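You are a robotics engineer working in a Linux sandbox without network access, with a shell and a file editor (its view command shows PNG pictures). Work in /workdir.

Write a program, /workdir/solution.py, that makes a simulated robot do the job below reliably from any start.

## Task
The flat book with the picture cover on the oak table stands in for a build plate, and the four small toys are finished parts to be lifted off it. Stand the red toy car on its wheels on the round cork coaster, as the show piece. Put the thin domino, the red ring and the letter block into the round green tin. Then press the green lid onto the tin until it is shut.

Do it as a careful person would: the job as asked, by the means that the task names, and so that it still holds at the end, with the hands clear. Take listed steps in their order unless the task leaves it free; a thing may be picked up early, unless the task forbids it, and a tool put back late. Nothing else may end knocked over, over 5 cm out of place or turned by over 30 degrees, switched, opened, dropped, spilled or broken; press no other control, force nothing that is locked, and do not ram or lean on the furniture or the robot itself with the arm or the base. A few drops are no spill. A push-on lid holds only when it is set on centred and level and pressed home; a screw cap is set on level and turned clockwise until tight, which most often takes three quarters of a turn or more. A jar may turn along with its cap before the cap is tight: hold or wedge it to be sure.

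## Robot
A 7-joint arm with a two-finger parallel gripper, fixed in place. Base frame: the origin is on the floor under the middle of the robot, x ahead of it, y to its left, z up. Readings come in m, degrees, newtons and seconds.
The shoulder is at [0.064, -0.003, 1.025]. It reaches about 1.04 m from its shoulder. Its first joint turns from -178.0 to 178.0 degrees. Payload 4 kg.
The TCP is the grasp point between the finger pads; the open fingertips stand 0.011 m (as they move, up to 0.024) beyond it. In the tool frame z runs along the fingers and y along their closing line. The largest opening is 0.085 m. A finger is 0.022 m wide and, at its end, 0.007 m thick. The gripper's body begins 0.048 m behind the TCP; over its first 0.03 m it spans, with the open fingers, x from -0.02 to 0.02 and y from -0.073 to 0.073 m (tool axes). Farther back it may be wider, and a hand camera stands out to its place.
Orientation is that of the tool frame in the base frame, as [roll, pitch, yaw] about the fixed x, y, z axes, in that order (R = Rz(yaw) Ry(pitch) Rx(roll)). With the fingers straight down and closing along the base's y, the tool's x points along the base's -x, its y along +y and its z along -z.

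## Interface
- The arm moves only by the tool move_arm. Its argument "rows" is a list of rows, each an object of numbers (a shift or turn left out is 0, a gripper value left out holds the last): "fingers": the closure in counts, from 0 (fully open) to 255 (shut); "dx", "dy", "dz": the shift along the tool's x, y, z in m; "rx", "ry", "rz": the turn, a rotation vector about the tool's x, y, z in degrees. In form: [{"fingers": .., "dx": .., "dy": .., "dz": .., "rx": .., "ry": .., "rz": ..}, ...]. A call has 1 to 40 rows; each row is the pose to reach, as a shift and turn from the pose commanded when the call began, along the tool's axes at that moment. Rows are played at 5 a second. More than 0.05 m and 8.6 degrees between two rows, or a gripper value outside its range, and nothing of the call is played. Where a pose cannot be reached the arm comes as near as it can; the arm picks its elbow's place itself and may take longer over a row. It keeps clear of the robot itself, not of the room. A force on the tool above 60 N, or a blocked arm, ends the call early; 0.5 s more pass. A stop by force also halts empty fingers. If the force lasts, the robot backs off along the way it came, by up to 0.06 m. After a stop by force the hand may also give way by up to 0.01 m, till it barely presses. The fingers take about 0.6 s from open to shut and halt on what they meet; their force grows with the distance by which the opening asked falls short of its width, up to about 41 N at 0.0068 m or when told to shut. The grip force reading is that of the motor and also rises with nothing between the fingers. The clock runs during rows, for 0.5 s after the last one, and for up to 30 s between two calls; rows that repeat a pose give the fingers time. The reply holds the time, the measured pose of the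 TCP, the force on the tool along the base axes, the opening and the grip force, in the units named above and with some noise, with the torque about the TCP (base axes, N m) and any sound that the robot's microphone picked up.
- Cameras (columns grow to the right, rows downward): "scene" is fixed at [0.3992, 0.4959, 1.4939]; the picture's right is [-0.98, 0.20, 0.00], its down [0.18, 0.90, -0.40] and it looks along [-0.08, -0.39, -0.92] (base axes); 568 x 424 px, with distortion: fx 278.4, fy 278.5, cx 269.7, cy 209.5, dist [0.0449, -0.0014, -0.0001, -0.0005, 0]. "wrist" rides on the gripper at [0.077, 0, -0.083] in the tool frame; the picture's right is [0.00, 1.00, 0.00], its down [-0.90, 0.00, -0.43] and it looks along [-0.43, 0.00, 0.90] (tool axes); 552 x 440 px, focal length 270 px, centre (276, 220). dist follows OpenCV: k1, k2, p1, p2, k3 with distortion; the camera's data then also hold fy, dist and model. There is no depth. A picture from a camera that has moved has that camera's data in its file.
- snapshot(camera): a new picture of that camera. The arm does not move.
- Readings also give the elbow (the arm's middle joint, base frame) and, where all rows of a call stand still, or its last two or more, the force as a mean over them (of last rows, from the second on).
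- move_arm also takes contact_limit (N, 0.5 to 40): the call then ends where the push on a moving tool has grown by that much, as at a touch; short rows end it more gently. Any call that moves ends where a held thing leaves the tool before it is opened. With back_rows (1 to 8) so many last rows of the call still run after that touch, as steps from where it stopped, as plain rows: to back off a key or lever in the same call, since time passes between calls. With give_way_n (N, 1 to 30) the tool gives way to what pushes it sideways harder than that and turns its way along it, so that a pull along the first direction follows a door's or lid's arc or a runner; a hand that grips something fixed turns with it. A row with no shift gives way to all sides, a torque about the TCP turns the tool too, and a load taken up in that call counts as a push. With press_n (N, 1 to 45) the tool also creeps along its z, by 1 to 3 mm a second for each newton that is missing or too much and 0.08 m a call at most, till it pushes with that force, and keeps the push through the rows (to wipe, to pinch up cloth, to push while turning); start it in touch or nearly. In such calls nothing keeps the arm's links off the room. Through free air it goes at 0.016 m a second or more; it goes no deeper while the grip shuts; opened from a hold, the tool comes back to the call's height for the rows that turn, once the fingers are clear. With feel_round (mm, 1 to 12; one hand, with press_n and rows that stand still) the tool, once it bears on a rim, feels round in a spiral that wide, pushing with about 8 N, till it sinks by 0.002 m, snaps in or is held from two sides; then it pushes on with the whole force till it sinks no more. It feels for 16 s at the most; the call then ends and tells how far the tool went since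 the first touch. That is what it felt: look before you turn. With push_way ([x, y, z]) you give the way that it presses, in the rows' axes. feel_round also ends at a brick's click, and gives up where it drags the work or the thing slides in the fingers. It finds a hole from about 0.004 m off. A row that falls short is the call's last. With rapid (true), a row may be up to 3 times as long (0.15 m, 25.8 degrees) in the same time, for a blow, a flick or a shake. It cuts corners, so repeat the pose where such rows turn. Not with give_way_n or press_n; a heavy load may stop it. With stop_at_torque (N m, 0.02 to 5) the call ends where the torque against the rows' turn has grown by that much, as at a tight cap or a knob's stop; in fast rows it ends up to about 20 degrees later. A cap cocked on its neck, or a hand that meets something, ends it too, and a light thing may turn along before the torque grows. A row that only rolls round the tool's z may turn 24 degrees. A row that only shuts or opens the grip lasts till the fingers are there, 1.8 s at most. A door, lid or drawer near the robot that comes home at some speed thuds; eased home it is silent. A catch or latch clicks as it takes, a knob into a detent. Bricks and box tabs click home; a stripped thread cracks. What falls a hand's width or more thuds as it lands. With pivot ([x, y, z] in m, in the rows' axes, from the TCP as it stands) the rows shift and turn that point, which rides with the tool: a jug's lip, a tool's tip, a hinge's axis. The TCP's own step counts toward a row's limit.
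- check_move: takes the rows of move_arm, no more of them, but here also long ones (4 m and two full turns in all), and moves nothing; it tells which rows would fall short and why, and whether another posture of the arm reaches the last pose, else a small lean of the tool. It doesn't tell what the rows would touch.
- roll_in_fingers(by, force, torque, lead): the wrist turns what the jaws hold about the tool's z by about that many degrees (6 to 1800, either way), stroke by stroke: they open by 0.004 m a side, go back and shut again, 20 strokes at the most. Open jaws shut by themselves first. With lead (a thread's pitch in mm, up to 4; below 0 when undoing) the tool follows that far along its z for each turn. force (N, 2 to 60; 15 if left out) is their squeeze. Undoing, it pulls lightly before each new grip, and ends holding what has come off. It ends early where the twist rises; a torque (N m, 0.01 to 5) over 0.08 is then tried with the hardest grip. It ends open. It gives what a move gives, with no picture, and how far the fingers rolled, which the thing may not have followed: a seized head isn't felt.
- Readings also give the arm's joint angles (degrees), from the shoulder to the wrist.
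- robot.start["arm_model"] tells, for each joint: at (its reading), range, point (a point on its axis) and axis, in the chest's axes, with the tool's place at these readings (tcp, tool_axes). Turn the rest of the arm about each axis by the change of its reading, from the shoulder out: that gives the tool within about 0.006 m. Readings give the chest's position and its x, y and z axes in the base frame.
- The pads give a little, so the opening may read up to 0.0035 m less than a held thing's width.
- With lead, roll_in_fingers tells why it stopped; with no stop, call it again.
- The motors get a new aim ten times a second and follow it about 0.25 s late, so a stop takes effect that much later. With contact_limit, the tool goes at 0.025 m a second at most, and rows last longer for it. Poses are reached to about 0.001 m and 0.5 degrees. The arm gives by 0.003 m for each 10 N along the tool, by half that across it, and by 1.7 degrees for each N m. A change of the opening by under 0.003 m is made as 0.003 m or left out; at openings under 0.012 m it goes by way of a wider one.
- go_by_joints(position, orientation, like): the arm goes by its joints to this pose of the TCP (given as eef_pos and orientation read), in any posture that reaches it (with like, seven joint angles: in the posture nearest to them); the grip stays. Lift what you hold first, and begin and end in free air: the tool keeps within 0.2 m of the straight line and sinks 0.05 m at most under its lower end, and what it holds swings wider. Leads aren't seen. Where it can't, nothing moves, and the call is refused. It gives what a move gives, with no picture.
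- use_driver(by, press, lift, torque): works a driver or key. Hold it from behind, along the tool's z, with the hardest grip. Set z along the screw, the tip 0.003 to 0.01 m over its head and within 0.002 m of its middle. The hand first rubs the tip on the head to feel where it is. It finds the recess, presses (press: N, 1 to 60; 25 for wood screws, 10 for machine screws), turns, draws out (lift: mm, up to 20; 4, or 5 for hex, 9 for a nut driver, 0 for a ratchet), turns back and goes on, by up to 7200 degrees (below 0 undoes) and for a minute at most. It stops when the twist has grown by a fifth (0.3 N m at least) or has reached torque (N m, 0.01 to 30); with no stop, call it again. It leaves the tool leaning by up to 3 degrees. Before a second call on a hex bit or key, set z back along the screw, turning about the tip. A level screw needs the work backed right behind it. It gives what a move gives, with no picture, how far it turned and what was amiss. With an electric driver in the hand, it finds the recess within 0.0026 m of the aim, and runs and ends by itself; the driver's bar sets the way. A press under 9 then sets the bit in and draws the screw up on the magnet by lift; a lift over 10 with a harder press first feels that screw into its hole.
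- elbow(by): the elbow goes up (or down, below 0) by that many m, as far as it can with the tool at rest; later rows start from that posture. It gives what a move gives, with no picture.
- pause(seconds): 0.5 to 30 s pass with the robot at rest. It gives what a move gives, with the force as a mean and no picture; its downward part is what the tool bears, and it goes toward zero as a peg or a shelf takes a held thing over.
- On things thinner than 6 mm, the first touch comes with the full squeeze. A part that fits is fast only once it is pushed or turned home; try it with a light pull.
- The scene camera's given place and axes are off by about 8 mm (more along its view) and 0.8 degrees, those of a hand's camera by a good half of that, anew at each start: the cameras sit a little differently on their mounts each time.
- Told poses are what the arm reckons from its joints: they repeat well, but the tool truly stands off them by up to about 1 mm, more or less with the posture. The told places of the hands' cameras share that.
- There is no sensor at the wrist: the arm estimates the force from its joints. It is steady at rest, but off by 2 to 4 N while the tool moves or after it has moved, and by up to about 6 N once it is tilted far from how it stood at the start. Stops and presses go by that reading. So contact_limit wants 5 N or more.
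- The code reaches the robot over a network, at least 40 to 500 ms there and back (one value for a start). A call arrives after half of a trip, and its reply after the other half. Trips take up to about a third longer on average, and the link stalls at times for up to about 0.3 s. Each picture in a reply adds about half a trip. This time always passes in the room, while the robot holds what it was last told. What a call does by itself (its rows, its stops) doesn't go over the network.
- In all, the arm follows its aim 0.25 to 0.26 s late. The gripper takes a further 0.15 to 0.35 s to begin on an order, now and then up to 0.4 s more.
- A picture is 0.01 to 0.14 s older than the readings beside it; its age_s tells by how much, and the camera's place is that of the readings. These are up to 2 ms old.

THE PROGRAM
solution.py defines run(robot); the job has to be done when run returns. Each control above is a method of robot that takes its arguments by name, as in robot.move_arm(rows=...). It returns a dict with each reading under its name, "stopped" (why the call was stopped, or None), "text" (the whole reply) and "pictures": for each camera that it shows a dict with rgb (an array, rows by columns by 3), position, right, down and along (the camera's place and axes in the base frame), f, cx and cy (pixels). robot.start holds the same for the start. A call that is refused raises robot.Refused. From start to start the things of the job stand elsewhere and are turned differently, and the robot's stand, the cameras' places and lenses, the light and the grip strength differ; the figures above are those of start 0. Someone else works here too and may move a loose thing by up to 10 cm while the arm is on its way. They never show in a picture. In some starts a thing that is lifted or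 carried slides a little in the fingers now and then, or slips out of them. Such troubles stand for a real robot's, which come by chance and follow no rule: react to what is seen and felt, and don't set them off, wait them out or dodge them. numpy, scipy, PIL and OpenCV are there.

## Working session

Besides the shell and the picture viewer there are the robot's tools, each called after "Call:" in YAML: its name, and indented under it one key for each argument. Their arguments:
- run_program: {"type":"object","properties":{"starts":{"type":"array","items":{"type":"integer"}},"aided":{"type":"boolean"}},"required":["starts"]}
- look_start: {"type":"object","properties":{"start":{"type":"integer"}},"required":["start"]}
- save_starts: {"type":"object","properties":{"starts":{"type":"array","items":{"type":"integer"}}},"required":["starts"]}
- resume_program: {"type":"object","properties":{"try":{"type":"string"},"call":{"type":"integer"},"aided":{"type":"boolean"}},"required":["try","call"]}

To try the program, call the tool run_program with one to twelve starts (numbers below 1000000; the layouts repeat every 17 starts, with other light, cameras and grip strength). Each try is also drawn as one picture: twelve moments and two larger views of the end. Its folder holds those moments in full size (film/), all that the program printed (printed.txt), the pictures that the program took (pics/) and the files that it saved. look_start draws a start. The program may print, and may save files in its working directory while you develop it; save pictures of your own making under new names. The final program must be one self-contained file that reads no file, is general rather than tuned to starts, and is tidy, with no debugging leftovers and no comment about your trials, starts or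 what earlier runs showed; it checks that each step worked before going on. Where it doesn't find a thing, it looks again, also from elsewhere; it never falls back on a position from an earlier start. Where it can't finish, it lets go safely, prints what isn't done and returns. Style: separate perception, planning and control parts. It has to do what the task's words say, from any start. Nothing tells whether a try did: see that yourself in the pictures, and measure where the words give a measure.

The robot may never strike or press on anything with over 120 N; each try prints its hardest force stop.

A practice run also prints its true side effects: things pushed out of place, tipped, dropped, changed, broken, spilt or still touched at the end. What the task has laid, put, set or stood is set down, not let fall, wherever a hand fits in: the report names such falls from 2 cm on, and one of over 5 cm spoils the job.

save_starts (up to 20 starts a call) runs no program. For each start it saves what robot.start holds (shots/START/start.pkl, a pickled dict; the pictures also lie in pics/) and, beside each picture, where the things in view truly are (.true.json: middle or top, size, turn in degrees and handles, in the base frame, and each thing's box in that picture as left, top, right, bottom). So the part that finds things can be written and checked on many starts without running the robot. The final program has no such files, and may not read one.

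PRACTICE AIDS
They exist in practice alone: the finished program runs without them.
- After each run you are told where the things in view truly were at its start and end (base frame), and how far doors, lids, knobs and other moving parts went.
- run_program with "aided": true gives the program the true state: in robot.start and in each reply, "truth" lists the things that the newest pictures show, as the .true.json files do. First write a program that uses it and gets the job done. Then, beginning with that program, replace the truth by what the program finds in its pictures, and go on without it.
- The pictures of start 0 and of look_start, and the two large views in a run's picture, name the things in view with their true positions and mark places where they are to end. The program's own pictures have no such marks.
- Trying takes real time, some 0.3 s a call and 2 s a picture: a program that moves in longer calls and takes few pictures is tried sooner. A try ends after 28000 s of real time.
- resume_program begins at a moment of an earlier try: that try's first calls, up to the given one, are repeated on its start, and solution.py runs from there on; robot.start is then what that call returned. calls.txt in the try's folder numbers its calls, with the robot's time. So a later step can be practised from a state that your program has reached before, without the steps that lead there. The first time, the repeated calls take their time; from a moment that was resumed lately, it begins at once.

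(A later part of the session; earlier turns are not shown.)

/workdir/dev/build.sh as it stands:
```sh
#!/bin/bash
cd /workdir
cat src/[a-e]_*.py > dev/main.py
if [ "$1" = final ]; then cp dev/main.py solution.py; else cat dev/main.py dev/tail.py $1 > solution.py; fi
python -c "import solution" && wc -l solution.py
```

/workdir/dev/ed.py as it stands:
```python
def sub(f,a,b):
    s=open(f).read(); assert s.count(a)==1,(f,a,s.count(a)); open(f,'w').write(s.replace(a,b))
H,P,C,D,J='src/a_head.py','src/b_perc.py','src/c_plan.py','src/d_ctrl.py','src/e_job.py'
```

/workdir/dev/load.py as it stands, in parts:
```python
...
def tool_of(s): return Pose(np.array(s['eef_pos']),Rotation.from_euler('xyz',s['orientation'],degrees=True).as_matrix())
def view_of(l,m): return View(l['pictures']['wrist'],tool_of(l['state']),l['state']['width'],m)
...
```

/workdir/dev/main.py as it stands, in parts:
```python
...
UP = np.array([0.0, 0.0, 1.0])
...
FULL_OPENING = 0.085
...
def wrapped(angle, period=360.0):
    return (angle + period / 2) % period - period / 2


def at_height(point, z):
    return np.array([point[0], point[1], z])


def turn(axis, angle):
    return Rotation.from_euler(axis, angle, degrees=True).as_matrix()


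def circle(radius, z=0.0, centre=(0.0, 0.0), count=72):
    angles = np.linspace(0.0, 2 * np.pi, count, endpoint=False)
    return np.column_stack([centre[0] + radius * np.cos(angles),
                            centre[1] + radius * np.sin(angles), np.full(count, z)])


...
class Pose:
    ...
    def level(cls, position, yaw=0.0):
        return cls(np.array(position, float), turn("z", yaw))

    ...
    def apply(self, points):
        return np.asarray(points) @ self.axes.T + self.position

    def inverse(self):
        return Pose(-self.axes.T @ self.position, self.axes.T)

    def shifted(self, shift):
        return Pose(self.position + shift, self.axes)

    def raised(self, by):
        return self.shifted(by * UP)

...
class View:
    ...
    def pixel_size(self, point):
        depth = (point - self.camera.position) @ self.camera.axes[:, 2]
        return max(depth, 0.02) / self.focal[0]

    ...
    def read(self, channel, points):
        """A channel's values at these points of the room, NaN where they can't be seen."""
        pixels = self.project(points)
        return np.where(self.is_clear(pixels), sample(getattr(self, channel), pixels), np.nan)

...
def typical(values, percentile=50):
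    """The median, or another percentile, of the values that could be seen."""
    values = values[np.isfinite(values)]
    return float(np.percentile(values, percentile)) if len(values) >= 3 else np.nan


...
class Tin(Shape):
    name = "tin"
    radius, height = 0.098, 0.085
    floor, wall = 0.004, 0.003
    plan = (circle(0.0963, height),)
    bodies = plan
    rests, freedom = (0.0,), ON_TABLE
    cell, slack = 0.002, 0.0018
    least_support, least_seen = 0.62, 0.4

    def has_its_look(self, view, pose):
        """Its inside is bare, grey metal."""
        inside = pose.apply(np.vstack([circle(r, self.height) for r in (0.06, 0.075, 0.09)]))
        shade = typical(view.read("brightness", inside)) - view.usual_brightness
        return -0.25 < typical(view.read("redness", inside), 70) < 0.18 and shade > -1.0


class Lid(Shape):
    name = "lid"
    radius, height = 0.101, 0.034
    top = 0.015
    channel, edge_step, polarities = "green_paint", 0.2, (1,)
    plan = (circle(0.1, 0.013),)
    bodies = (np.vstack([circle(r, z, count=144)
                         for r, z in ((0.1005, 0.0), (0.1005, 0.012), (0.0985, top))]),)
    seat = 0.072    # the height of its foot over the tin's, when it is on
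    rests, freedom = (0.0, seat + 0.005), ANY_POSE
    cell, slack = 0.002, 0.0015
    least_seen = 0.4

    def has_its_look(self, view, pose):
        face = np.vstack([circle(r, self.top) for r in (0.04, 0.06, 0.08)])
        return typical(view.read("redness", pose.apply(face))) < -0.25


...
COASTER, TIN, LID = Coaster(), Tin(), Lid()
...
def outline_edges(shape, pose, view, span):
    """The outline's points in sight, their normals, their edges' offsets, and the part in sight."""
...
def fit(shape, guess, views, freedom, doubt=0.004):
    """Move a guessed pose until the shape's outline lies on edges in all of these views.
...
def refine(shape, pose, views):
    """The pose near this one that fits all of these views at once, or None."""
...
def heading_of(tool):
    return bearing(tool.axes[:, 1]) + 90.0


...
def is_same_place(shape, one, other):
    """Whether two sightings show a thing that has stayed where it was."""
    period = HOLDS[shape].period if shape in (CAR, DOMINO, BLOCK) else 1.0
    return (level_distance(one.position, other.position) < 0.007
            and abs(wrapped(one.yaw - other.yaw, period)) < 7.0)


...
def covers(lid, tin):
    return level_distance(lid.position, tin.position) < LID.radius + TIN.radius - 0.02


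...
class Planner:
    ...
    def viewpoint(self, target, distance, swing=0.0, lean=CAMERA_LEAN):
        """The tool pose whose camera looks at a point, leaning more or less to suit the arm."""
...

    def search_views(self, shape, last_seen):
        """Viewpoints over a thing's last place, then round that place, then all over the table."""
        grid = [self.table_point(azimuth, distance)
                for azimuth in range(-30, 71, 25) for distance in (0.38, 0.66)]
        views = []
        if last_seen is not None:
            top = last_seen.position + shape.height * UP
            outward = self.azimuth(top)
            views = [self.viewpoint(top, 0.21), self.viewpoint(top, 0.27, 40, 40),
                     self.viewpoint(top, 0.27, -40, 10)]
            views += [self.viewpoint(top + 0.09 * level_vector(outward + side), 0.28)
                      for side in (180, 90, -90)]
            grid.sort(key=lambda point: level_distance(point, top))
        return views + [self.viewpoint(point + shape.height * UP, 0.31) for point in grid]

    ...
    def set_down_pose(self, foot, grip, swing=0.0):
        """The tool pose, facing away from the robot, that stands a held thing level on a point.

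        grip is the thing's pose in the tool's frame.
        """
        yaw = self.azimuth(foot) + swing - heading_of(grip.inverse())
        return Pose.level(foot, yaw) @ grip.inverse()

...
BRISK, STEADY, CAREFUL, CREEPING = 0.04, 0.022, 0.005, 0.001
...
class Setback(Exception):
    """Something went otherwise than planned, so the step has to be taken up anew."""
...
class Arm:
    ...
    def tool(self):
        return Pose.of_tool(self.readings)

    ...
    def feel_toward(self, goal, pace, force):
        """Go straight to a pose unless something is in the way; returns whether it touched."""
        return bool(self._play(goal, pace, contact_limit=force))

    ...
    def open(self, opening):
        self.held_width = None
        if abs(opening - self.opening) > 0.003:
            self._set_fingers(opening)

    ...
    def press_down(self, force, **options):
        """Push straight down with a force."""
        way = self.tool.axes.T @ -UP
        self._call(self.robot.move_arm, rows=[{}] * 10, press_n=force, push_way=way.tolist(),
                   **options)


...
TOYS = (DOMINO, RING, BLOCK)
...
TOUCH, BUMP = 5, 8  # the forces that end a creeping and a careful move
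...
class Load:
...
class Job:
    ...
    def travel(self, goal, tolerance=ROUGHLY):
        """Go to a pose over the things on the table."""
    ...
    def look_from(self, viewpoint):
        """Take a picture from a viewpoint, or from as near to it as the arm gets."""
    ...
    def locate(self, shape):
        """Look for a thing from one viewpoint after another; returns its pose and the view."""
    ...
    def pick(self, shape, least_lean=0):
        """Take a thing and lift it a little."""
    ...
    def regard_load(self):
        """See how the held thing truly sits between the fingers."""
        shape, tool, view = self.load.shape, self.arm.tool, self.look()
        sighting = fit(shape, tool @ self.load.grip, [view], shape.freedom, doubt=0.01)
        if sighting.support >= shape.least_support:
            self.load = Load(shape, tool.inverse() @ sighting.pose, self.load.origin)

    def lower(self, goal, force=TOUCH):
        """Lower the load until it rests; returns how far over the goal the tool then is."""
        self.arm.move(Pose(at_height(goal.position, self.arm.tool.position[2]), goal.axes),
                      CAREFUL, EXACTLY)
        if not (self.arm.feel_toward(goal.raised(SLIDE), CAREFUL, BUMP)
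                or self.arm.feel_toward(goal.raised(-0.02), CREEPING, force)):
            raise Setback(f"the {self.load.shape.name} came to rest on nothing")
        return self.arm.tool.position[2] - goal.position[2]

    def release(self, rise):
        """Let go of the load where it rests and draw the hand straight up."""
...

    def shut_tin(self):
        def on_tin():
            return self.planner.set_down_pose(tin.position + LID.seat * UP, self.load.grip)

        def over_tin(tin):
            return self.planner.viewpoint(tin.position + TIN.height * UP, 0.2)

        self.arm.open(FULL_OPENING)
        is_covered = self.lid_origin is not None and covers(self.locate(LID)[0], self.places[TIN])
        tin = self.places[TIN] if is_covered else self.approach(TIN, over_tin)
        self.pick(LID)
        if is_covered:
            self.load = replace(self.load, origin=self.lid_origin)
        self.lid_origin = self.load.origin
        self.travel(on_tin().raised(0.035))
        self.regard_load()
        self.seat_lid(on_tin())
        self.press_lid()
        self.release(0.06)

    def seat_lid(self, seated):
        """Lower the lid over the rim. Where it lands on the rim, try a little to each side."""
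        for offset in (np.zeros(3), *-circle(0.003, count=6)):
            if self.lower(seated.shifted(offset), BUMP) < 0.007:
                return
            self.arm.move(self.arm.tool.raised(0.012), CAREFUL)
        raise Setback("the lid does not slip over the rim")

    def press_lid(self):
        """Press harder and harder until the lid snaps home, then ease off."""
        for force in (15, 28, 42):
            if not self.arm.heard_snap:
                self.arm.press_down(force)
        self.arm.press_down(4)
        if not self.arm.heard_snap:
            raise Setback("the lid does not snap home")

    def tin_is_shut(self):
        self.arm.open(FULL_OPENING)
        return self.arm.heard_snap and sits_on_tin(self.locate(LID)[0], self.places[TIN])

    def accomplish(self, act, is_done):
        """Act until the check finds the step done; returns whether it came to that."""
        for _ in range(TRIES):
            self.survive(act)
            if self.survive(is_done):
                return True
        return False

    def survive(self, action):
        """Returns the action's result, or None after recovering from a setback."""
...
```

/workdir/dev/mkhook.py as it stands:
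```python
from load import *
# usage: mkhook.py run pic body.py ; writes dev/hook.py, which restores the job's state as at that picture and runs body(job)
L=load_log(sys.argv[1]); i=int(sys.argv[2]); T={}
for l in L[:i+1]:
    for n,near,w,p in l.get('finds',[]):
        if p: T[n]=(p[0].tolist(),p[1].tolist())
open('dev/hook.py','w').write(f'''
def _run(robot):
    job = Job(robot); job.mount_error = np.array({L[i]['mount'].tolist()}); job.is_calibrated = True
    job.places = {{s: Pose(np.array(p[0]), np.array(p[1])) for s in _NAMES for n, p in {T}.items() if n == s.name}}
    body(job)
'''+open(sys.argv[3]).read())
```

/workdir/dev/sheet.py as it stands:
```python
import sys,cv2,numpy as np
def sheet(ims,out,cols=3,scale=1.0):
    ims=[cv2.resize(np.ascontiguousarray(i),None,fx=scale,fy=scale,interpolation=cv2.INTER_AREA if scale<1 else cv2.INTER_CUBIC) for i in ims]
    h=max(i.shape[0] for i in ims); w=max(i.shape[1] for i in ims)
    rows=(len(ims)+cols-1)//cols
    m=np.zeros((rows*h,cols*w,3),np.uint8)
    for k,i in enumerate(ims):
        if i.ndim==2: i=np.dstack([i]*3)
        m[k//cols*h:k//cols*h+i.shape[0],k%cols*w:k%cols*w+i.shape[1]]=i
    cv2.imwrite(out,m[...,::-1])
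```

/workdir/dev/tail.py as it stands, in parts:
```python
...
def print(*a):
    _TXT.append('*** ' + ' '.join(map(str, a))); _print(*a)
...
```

View /workdir/dev/v.png

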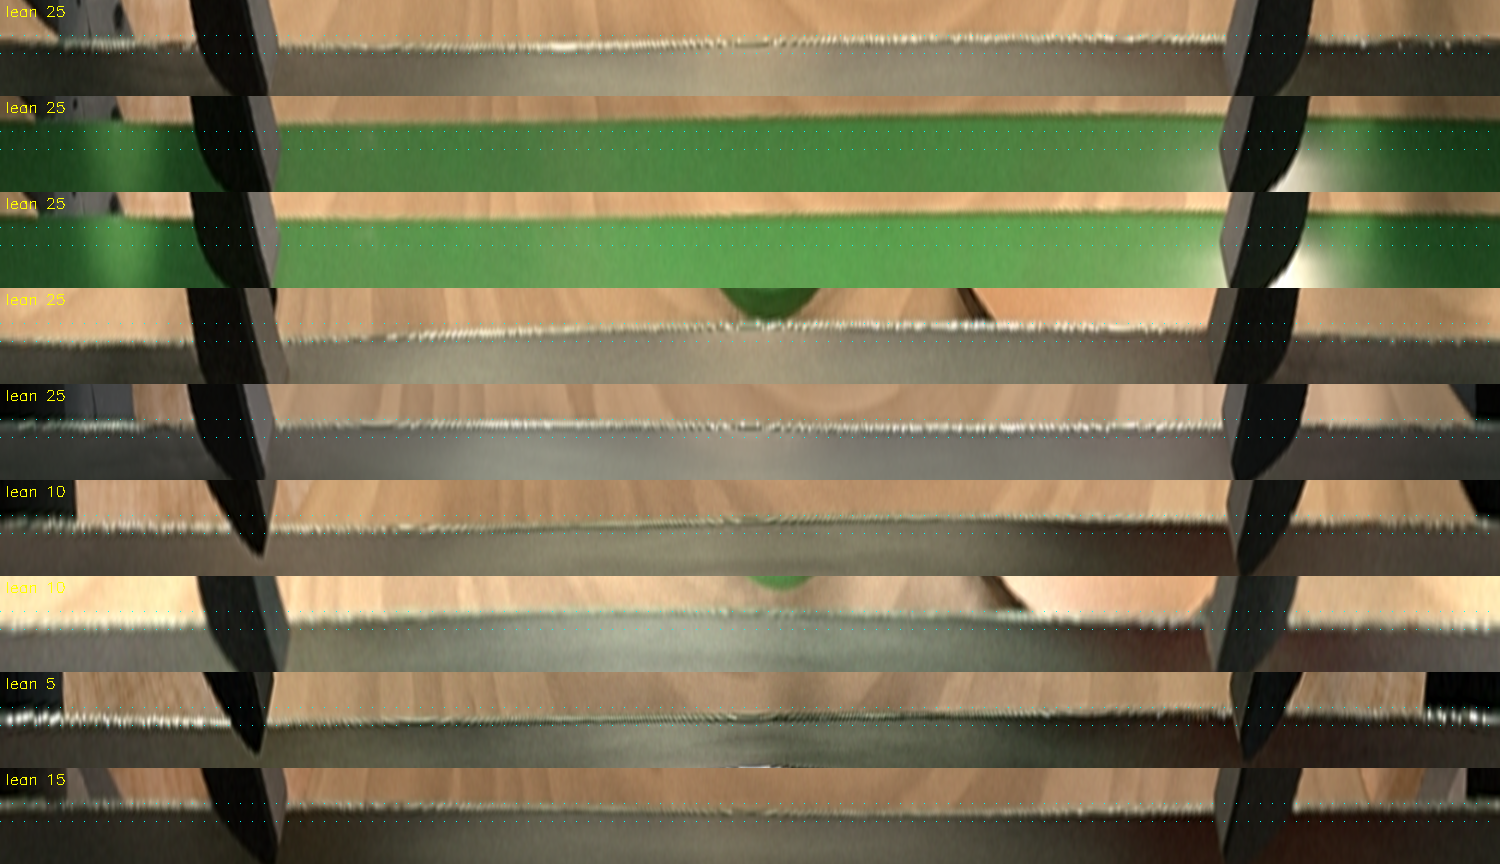

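```bash
cd /workdir && cat > dev/t11.py <<'EOF'
from load import *
from collections import defaultdict
D=pickle.load(open('dev/lidtin.pkl','rb'))
V=[(tag,n,view_of(l,l['mount']),tool_of(l['state']),p,l) for tag,n,l,p in D]
def stats(sh,name,guess_from_truth=True):
    E=defaultdict(list)
    for tag,n,v,t,p,l in V:
        if n!=name: continue
        if n=='tin' and not (l.get('finds') and l['finds'][0][3]): continue
        g=Pose.level(at_height(p,0.76) if n=='tin' else p)
        s=fit(sh,g.shifted([0.001,-0.001,0]),[v],sh.freedom,0.005 if n=='tin' else 0.01)
        E[tag].append(np.r_[turn('z',-heading_of(t))@(s.pose.position-p)*1000,s.support,s.pose.tilt])
    for k,a in E.items(): a=np.array(a); print('   ',f'{k:34s}',len(a),a.mean(0).round(2),a.std(0).round(2))
for r in (0.0963,0.0967,0.097,0.0974):
    Tin.plan=Tin.bodies=(circle(r,0.085,count=144),); print('tin',r); stats(TIN,'tin')
for prof in ([(0.1005,0),(0.1005,0.012),(0.0985,0.015)],[(0.1,0),(0.1,0.013),(0.0985,0.015)],[(0.1,0),(0.1,0.0135),(0.0985,0.015)],[(0.1,0),(0.1,0.012),(0.0985,0.015)],[(0.1,0),(0.1,0.013),(0.099,0.015)]):
    Lid.bodies=(np.vstack([circle(r,z,count=144) for r,z in prof]),); print('lid',prof); stats(LID,'lid')
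EOF
python dev/t11.py
```

```text
tin 0.0963
    shut_tin>approach                  18 [ 0.9  -0.03  0.62  0.99  0.  ] [0.78 0.56 0.14 0.02 0.  ]
tin 0.0967
    shut_tin>approach                  18 [ 0.95 -0.12  0.5   0.98  0.  ] [0.62 0.54 0.1  0.02 0.  ]
tin 0.097
    shut_tin>approach                  18 [ 0.9  -0.12  0.4   0.98  0.  ] [0.61 0.56 0.07 0.02 0.  ]
tin 0.0974
    shut_tin>approach                  18 [ 0.85 -0.19  0.38  0.99  0.  ] [0.57 0.66 0.05 0.03 0.  ]
lid [(0.1005, 0), (0.1005, 0.012), (0.0985, 0.015)]
    shut_tin>pick>measure>locate       18 [ 0.18 -0.04 -0.96  1.    0.47] [0.52 0.7  0.69 0.   0.28]
    shut_tin>pick>measure              18 [-0.47  0.04 -0.22  1.    0.37] [0.49 0.6  0.8  0.   0.1 ]
    shut_tin>pick>has_moved            18 [-0.58  0.    0.21  1.    0.68] [0.49 0.49 0.77 0.   0.14]
    shut_tin>regard_load               11 [-0.71 -0.18  0.04  1.    0.65] [0.74 0.59 0.68 0.   0.39]
    tin_is_shut>locate                 14 [-0.24 -0.01 -1.26  0.95  0.5 ] [0.61 0.57 0.69 0.02 0.44]
lid [(0.1, 0), (0.1, 0.013), (0.0985, 0.015)]
    shut_tin>pick>measure>locate       18 [ 0.19 -0.03 -0.82  1.    0.48] [0.53 0.7  0.69 0.   0.28]
    shut_tin>pick>measure              18 [-0.08  0.04 -0.3   1.    0.17] [0.49 0.6  0.8  0.   0.07]
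    shut_tin>pick>has_moved            18 [-0.21  0.    0.15  1.    0.26] [0.48 0.5  0.78 0.   0.09]
    shut_tin>regard_load               11 [-0.33 -0.18 -0.02  1.    0.48] [0.74 0.6  0.68 0.   0.32]
    tin_is_shut>locate                 14 [-0.   -0.   -1.13  0.95  0.55] [0.54 0.58 0.7  0.03 0.41]
lid [(0.1, 0), (0.1, 0.0135), (0.0985, 0.015)]
    shut_tin>pick>measure>locate       18 [ 0.19 -0.03 -1.31  1.    0.47] [0.54 0.7  0.69 0.   0.28]
    shut_tin>pick>measure              18 [-0.06  0.04 -0.74  1.    0.31] [0.49 0.6  0.79 0.   0.09]
    shut_tin>pick>has_moved            18 [-0.19  0.   -0.09  1.    0.21] [0.47 0.5  0.78 0.   0.1 ]
    shut_tin>regard_load               11 [-0.31 -0.18 -0.25  1.    0.64] [0.74 0.6  0.68 0.   0.31]
    tin_is_shut>locate                 14 [-0.01 -0.01 -1.63  0.95  0.56] [0.53 0.58 0.7  0.03 0.41]
lid [(0.1, 0), (0.1, 0.012), (0.0985, 0.015)]
    shut_tin>pick>measure>locate       18 [ 0.2  -0.03  0.17  1.    0.48] [0.54 0.7  0.69 0.   0.28]
    shut_tin>pick>measure              18 [-0.02  0.04  0.25  1.    0.46] [0.49 0.6  0.81 0.   0.09]
    shut_tin>pick>has_moved            18 [-0.08  0.    0.24  1.    0.86] [0.49 0.51 0.76 0.   0.17]
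    shut_tin>regard_load               11 [-0.21 -0.18  0.09  1.    0.8 ] [0.73 0.61 0.68 0.   0.38]
    tin_is_shut>locate                 14 [-0.   -0.02 -0.24  0.95  0.49] [0.52 0.59 0.74 0.03 0.4 ]
lid [(0.1, 0), (0.1, 0.013), (0.099, 0.015)]
    shut_tin>pick>measure>locate       18 [ 0.2  -0.03 -0.82  1.    0.47] [0.53 0.7  0.69 0.   0.28]
    shut_tin>pick>measure              18 [-0.03  0.04 -0.57  1.    0.25] [0.49 0.6  0.8  0.   0.06]
    shut_tin>pick>has_moved            18 [-0.1   0.   -0.35  1.    0.46] [0.48 0.51 0.76 0.   0.15]
    shut_tin>regard_load               11 [-0.23 -0.18 -0.51  1.    0.52] [0.73 0.61 0.67 0.   0.37]
    tin_is_shut>locate                 14 [ 0.   -0.01 -1.2   0.95  0.41] [0.53 0.58 0.72 0.03 0.4 ]
```

```bash
cd /workdir && python - <<'EOF'
import sys; sys.path.insert(0,'dev')
from ed import *
sub(P,"((0.1005, 0.0), (0.1005, 0.012), (0.0985, top))","((0.1, 0.0), (0.1, 0.0127), (0.0987, top))")
sub(P,"plan = (circle(0.0963, height),)","plan = (circle(0.097, height, count=144),)")
EOF
cat > dev/t12.py <<'EOF'
from load import *
D=[d for d in pickle.load(open('dev/lidtin.pkl','rb')) if d[1]=='tin' and d[2].get('finds') and d[2]['finds'][0][3]]
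A=[];ims=[]
for tag,n,l,p in D:
    v=view_of(l,l['mount']); t=tool_of(l['state']); pose=Pose.level(at_height(p,0.76),heading_of(t))
    pts,nrm,off,_=outline_edges(TIN,pose,v,3)
    a=np.degrees(np.arctan2(pts[:,1],pts[:,0])); mm=off*np.array([v.pixel_size(q) for q in pose.apply(pts)])*1000
    A.append([typical(mm[abs(wrapped(a-c))<15]) for c in range(0,360,30)]); print(round(t.tilt),round(heading_of(t)),np.round(A[-1],1))
print(np.nanmean(A,0).round(1))
EOF
python dev/t12.py
```

```text
25 -33 [ 0.9 -0.   0.2  0.  -0.2 -0.3 -0.1 -1.1 -0.8 -1.1  0.1  0.4]
25 4 [ 1.6  0.3  0.1 -0.2 -0.9 -1.2 -1.9 -2.4  nan -0.8  0.5  0.2]
25 -20 [ 0.7  0.   0.1  0.2  0.  -0.2  0.6 -0.5 -1.8 -0.5 -0.2  0.2]
25 -21 [ 0.9  0.6 -0.8 -0.7 -0.5 -0.2  1.1 -0.8 -0.2 -0.  -0.2  0.2]
25 -27 [ 0.7 -0.2 -0.3 -0.2 -0.2 -0.1 -0.  -0.5 -1.1 -0.9  0.4  0.6]
10 -32 [ 0.9  0.9  0.6 -0.1 -0.3 -0.4  0.6 -1.3 -1.4 -1.5 -0.2  0.5]
20 -9 [ 1.4  0.1 -0.3 -1.1  nan -1.8  0.  -1.3 -0.8 -0.3  0.4  1.3]
10 2 [ 1.9  0.7 -0.1 -1.   nan -1.5 -1.6 -1.4  nan -0.1  0.8  1.7]
15 -11 [ 0.8  0.7  0.2 -0.1 -0.2 -0.6  1.2 -0.  -0.8 -1.2 -1.   0.3]
5 -2 [-0.2  0.1 -0.2 -0.1 -0.3 -0.5  0.6 -1.7 -1.7 -1.5 -1.1  0. ]
15 -21 [ 0.4 -0.6 -0.9 -0.7  nan -0.3 -0.2 -0.  -0.   0.   0.   0.2]
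15 -21 [ 0.1 -0.6 -0.9 -0.8 -0.6 -0.3 -0.1  0.1 -0.   0.1  0.1  0.3]
15 -20 [ 0.4 -0.3 -0.6 -0.7 -0.8 -0.4 -0.1 -0.1 -0.   0.   0.2  0.6]
15 -21 [ 0.1 -0.4 -0.6 -0.5 -0.4 -0.2 -0.1 -0.2  nan -0.2 -0.   0.2]
5 -17 [ 0.4 -0.  -1.1 -1.4 -1.6 -1.4  0.3 -1.7 -1.6 -0.9 -0.1  0.8]
5 -11 [ 0.6  0.1 -0.3 -0.4 -0.6 -0.9  0.6 -1.  -0.9 -0.3 -0.3  0.1]
0 -24 [ 1.2 -0.2 -1.  -1.9  nan -1.3 -1.3 -0.9 -0.4 -0.3  0.1  0.7]
5 -18 [ 1.1  1.2  0.2 -0.4 -1.  -1.   1.1  0.6  0.5 -0.3  0.4  1.3]
[ 0.8  0.1 -0.3 -0.6 -0.5 -0.7  0.  -0.8 -0.7 -0.5 -0.   0.5]
```

```bash
cd /workdir && python - <<'EOF'
import sys; sys.path.insert(0,'dev')
from ed import *
s=open(J).read()
a=s.index('    def shut_tin(self):'); b=s.index('    def tin_is_shut(self):')
s=s[:a]+'''    def shut_tin(self):
        self.arm.open(FULL_OPENING)
        is_covered = self.lid_origin is not None and covers(self.locate(LID)[0], self.places[TIN])
        tin = self.places[TIN] if is_covered else self.measure_tin()
        self.pick(LID)
        if is_covered:
            self.load = replace(self.load, origin=self.lid_origin)
        self.lid_origin = self.load.origin
        self.seat_lid(tin)
        self.press_lid()
        self.release(0.06)

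    def measure_tin(self):
        """The tin's pose as seen from two opposite sides, so that their errors cancel."""
        rough, _ = self.locate(TIN)
        views = [self.look_from(viewpoint) for viewpoint in self.planner.rim_views(rough)]
        tin = refine(TIN, rough, views)
        if tin is None or not is_same_place(TIN, tin, rough):
            raise Setback("the tin has moved")
        self.places[TIN] = tin
        return tin

    def seat_lid(self, tin):
        """Lower the lid over the rim. Where it lands on the rim, try a little to each side."""
        for offset in (np.zeros(3), *circle(0.0025, count=6)):
            seat = tin.position + offset + LID.seat * UP
            self.travel(self.planner.set_down_pose(seat, self.load.grip).raised(0.035))
            self.regard_load()
            gap = self.lower(self.planner.set_down_pose(seat, self.load.grip))
            if gap < 0.005 or self.arm.heard_snap:
                return
        raise Setback("the lid does not slip over the rim")

    def press_lid(self):
        """Press harder and harder until the lid has snapped home, then ease off."""
        for force in (15, 28, 42):
            self.arm.press_down(force)
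            if self.arm.heard_snap:
                break
        self.arm.press_down(4)
        if not self.arm.heard_snap:
            raise Setback("the lid does not snap home")

'''+s[b:]
open(J,'w').write(s)
sub(J,'''    def lower(self, goal, force=TOUCH):''','''    def lower(self, goal):''')
sub(J,'''self.arm.feel_toward(goal.raised(-0.02), CREEPING, force)):''','''self.arm.feel_toward(goal.raised(-0.02), CREEPING, TOUCH)):''')
sub(C,'''    def search_views(self''','''    def rim_views(self, tin):
        return [self.viewpoint(tin.position + TIN.height * UP, 0.21, swing) for swing in (85, -85)]

    def search_views(self''')
EOF
cat > dev/b5.py <<'EOF'
def body(job):
    a = job.arm
    lid = job.places.pop(LID)
    for t in TOYS: job.places.pop(t, None)
    origin = Pose(at_height(a.tool.position, 0.8036), a.tool.axes)
    job.load = Load(LID, origin.inverse() @ lid, origin); a.held_width = 0.021
    job.survive(job.recover)
    measure = job.measure_tin
    errors = [np.array([0.0, -0.0045, 0])]
    def biased():
        p = measure()
        e = errors.pop(0) if errors else np.zeros(3)
        print('bias', e)
        return p.shifted(e)
    job.measure_tin = biased
    print(job.accomplish(job.shut_tin, job.tin_is_shut))
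EOF
python dev/mkhook.py 008_start12 30 dev/b5.py && dev/build.sh dev/hook.py
```

```text
1510 solution.py
```

Call:
resume_program:
  try: "008_start12"
  call: 125
  aided: true

```text
start 12: the program ran to its end; ended at 309 s after 55 calls; force stops 0; side effects: none; picture: runs/021_start12/film.png
truly, at the start (base frame, m): toy car middle [0.48, 0.275, 0.811], turned 90.0 degrees; coaster middle [0.433, 0.513, 0.763], turned -41.0 degrees; red ring middle [0.575, 0.36, 0.786], turned 90.0 degrees; games tin middle [0.505, -0.072, 0.802], turned -53.0 degrees; letter block middle [0.575, 0.24, 0.792], turned 90.0 degrees; domino middle [0.48, 0.385, 0.779], turned 90.0 degrees; rear axle of the toy car middle [0.48, 0.239, 0.791], turned to -0.0 degrees (shut 0.0, open 360.0); front axle of the toy car middle [0.48, 0.311, 0.791], turned to -0.0 degrees (shut 0.0, open 360.0); book middle [0.53, 0.31, 0.767], turned 90.0 degrees; lid middle [0.77, 0.11, 0.777], turned 90.0 degrees
truly, at the end (base frame, m): toy car middle [0.435, 0.514, 0.802], turned 54.0 degrees; coaster middle [0.433, 0.513, 0.763], turned -41.0 degrees; games tin middle [0.505, -0.074, 0.802], turned -54.0 degrees; lid middle [0.505, -0.074, 0.848], turned 72.0 degrees; teaspoon middle [0.74, -0.09, 0.767], turned 170.0 degrees; right table drawer middle [0.56, -0.05, 0.65], slid to 0.0 (shut 0.0, open 0.33); mug middle [0.75, -0.21, 0.807], turned -120.0 degrees; mug middle [0.75, -0.37, 0.807], turned -70.0 degrees; book middle [0.53, 0.31, 0.767], turned 90.0 degrees
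truly, parts that move: rear axle of the toy car turns from 0 (shut) to 360 (open) degrees: -0 at the start, -0 to -0 on the way, -0 at the end; front axle of the toy car turns from 0 (shut) to 360 (open) degrees: -0 at the start, -0 to -0 on the way, -0 at the end; right table drawer slides from 0 (shut) to 330 (open) mm: 0 at the start, 0 to 0 on the way, 0 at the end
bias [ 0.     -0.0045  0.    ]
True
```

```bash
cd /workdir && grep -E 'measure_tin|n3. contact_limit=5|press_n|\*\*\*|heard|f.* tin|fit1' runs/021_start12/log.txt | cut -c1-200; dev/build.sh
```

```text
 228.4 recover>lower n35 contact_limit=5 p=[0.7692, 0.1074, 0.8072] h=8.6 t=5.3 F=[-0.5, -0.2, 0.6] w=0.02 ["stopped in row 15: the force on the tool changed by as much as was asked; the commanded pos
 236.6 shut_tin>measure_tin>locate:tin>look_from>reaches>travel n10  p=[0.4824, -0.0689, 0.9517] h=-9.2 t=20.0 F=[0.6, 2.1, 0.6] w=0.0853 
PIC 0 shut_tin>measure_tin>locate:tin>look_from
   find tin [0.5065, -0.073, 0.7599] yaw 2.7 tilt 0.0 err [1.5, -1.0, 0.4] tyaw -53.0 ttilt 0 (0.2s)
 240.1 shut_tin>measure_tin>look_from>reaches>travel n13  p=[0.4985, -0.1058, 0.9479] h=75.7 t=24.8 F=[0.3, 0.8, -0.7] w=0.0853 
PIC 1 shut_tin>measure_tin>look_from
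 245.4 shut_tin>measure_tin>look_from>reaches>travel n23  p=[0.5088, -0.0421, 0.9474] h=-86.8 t=24.9 F=[-0.9, 1.1, 0.4] w=0.0853 
 246.3 shut_tin>measure_tin>look_from>reaches>travel n2  p=[0.5101, -0.0403, 0.9481] h=265.6 t=25.0 F=[-0.2, 2.1, 0.3] w=0.0853 
 247.9 shut_tin>measure_tin>look_from>reaches>travel n5  p=[0.5101, -0.0406, 1.0998] h=265.6 t=24.9 F=[0.0, 2.7, -0.6] w=0.0853 
 252.2 shut_tin>measure_tin>look_from n0  p=[0.5383, -0.0426, 1.1003] h=-5.2 t=10.1 F=[-0.3, -0.3, 0.9] w=0.0853 
 255.8 shut_tin>measure_tin>look_from>reaches>travel n15  p=[0.5091, -0.0402, 0.9472] h=265.7 t=25.6 F=[-0.8, 2.9, 2.1] w=0.0853 
PIC 2 shut_tin>measure_tin>look_from
   fit2 tin [0.5062, -0.0724, 0.7597] yaw -0.6 tilt 0.0  err [1.2, -0.4, 0.2] tyaw -53.0 ttilt 0
*** bias [ 0.     -0.0045  0.    ]
   fit1 lid [0.505, -0.0754, 0.8629] yaw -46.1 tilt 3.4 sup 1.00 seen 0.68 guess [0.5053, -0.0761, 0.8664] yaw -46.5 tilt 0.1 err [-0.0, 0.6, -0.1] tyaw 71.0 ttilt 3
 280.8 shut_tin>seat_lid>lower n35 contact_limit=5 p=[0.5067, -0.0751, 0.8908] h=-9.4 t=5.4 F=[-1.4, 1.7, -1.0] w=0.02 ["stopped in row 6: the force on the tool changed by as much as was asked; the co
   fit1 lid [0.5081, -0.0763, 0.8663] yaw -46.7 tilt 0.1 sup 1.00 seen 0.68 guess [0.5081, -0.0768, 0.8661] yaw -46.6 tilt 0.2 err [0.1, -0.3, 0.3] tyaw 71.0 ttilt 1
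 285.9 shut_tin>seat_lid>lower n36 contact_limit=5 p=[0.5089, -0.0752, 0.8882] h=-9.5 t=5.5 F=[-0.7, 1.8, -0.9] w=0.02 ["stopped in row 8: the force on the tool changed by as much as was asked; the co
   fit1 lid [0.5065, -0.0746, 0.8672] yaw -46.1 tilt 2.3 sup 1.00 seen 0.68 guess [0.5075, -0.0754, 0.8673] yaw -46.2 tilt 0.2 err [-0.5, -0.6, 0.2] tyaw 71.0 ttilt 3
 291.5 shut_tin>seat_lid>lower n35 contact_limit=5 p=[0.5073, -0.0726, 0.8896] h=-9.7 t=8.2 F=[-0.1, 1.7, -0.1] w=0.02 ["stopped in row 5: the force on the tool changed by as much as was asked; the co
   fit1 lid [0.5044, -0.075, 0.868] yaw -46.1 tilt 0.3 sup 1.00 seen 0.67 guess [0.5044, -0.0752, 0.8678] yaw -46.1 tilt 0.5 err [0.4, -1.0, -0.0] tyaw 71.0 ttilt 1
 298.7 shut_tin>seat_lid>lower n35 contact_limit=5 p=[0.5042, -0.0714, 0.8766] h=-9.3 t=8.8 F=[-1.6, 3.9, -0.9] w=0.02 ['heard: snap', "stopped in row 18: the force on the tool changed by as much as w
 301.2 shut_tin>press_lid n10 press_n=15 p=[0.5044, -0.0719, 0.8765] h=-9.3 t=8.7 F=[-5.1, 2.6, 13.3] w=0.02 ['mean force: [-4.93, 2.74, 12.73]']
 303.8 shut_tin>press_lid n10 press_n=4 p=[0.5045, -0.0719, 0.8766] h=-9.3 t=8.6 F=[-1.0, 1.7, 2.8] w=0.02 ['mean force: [-1.77, 2.05, 3.65]']
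*** True
1489 solution.py
```

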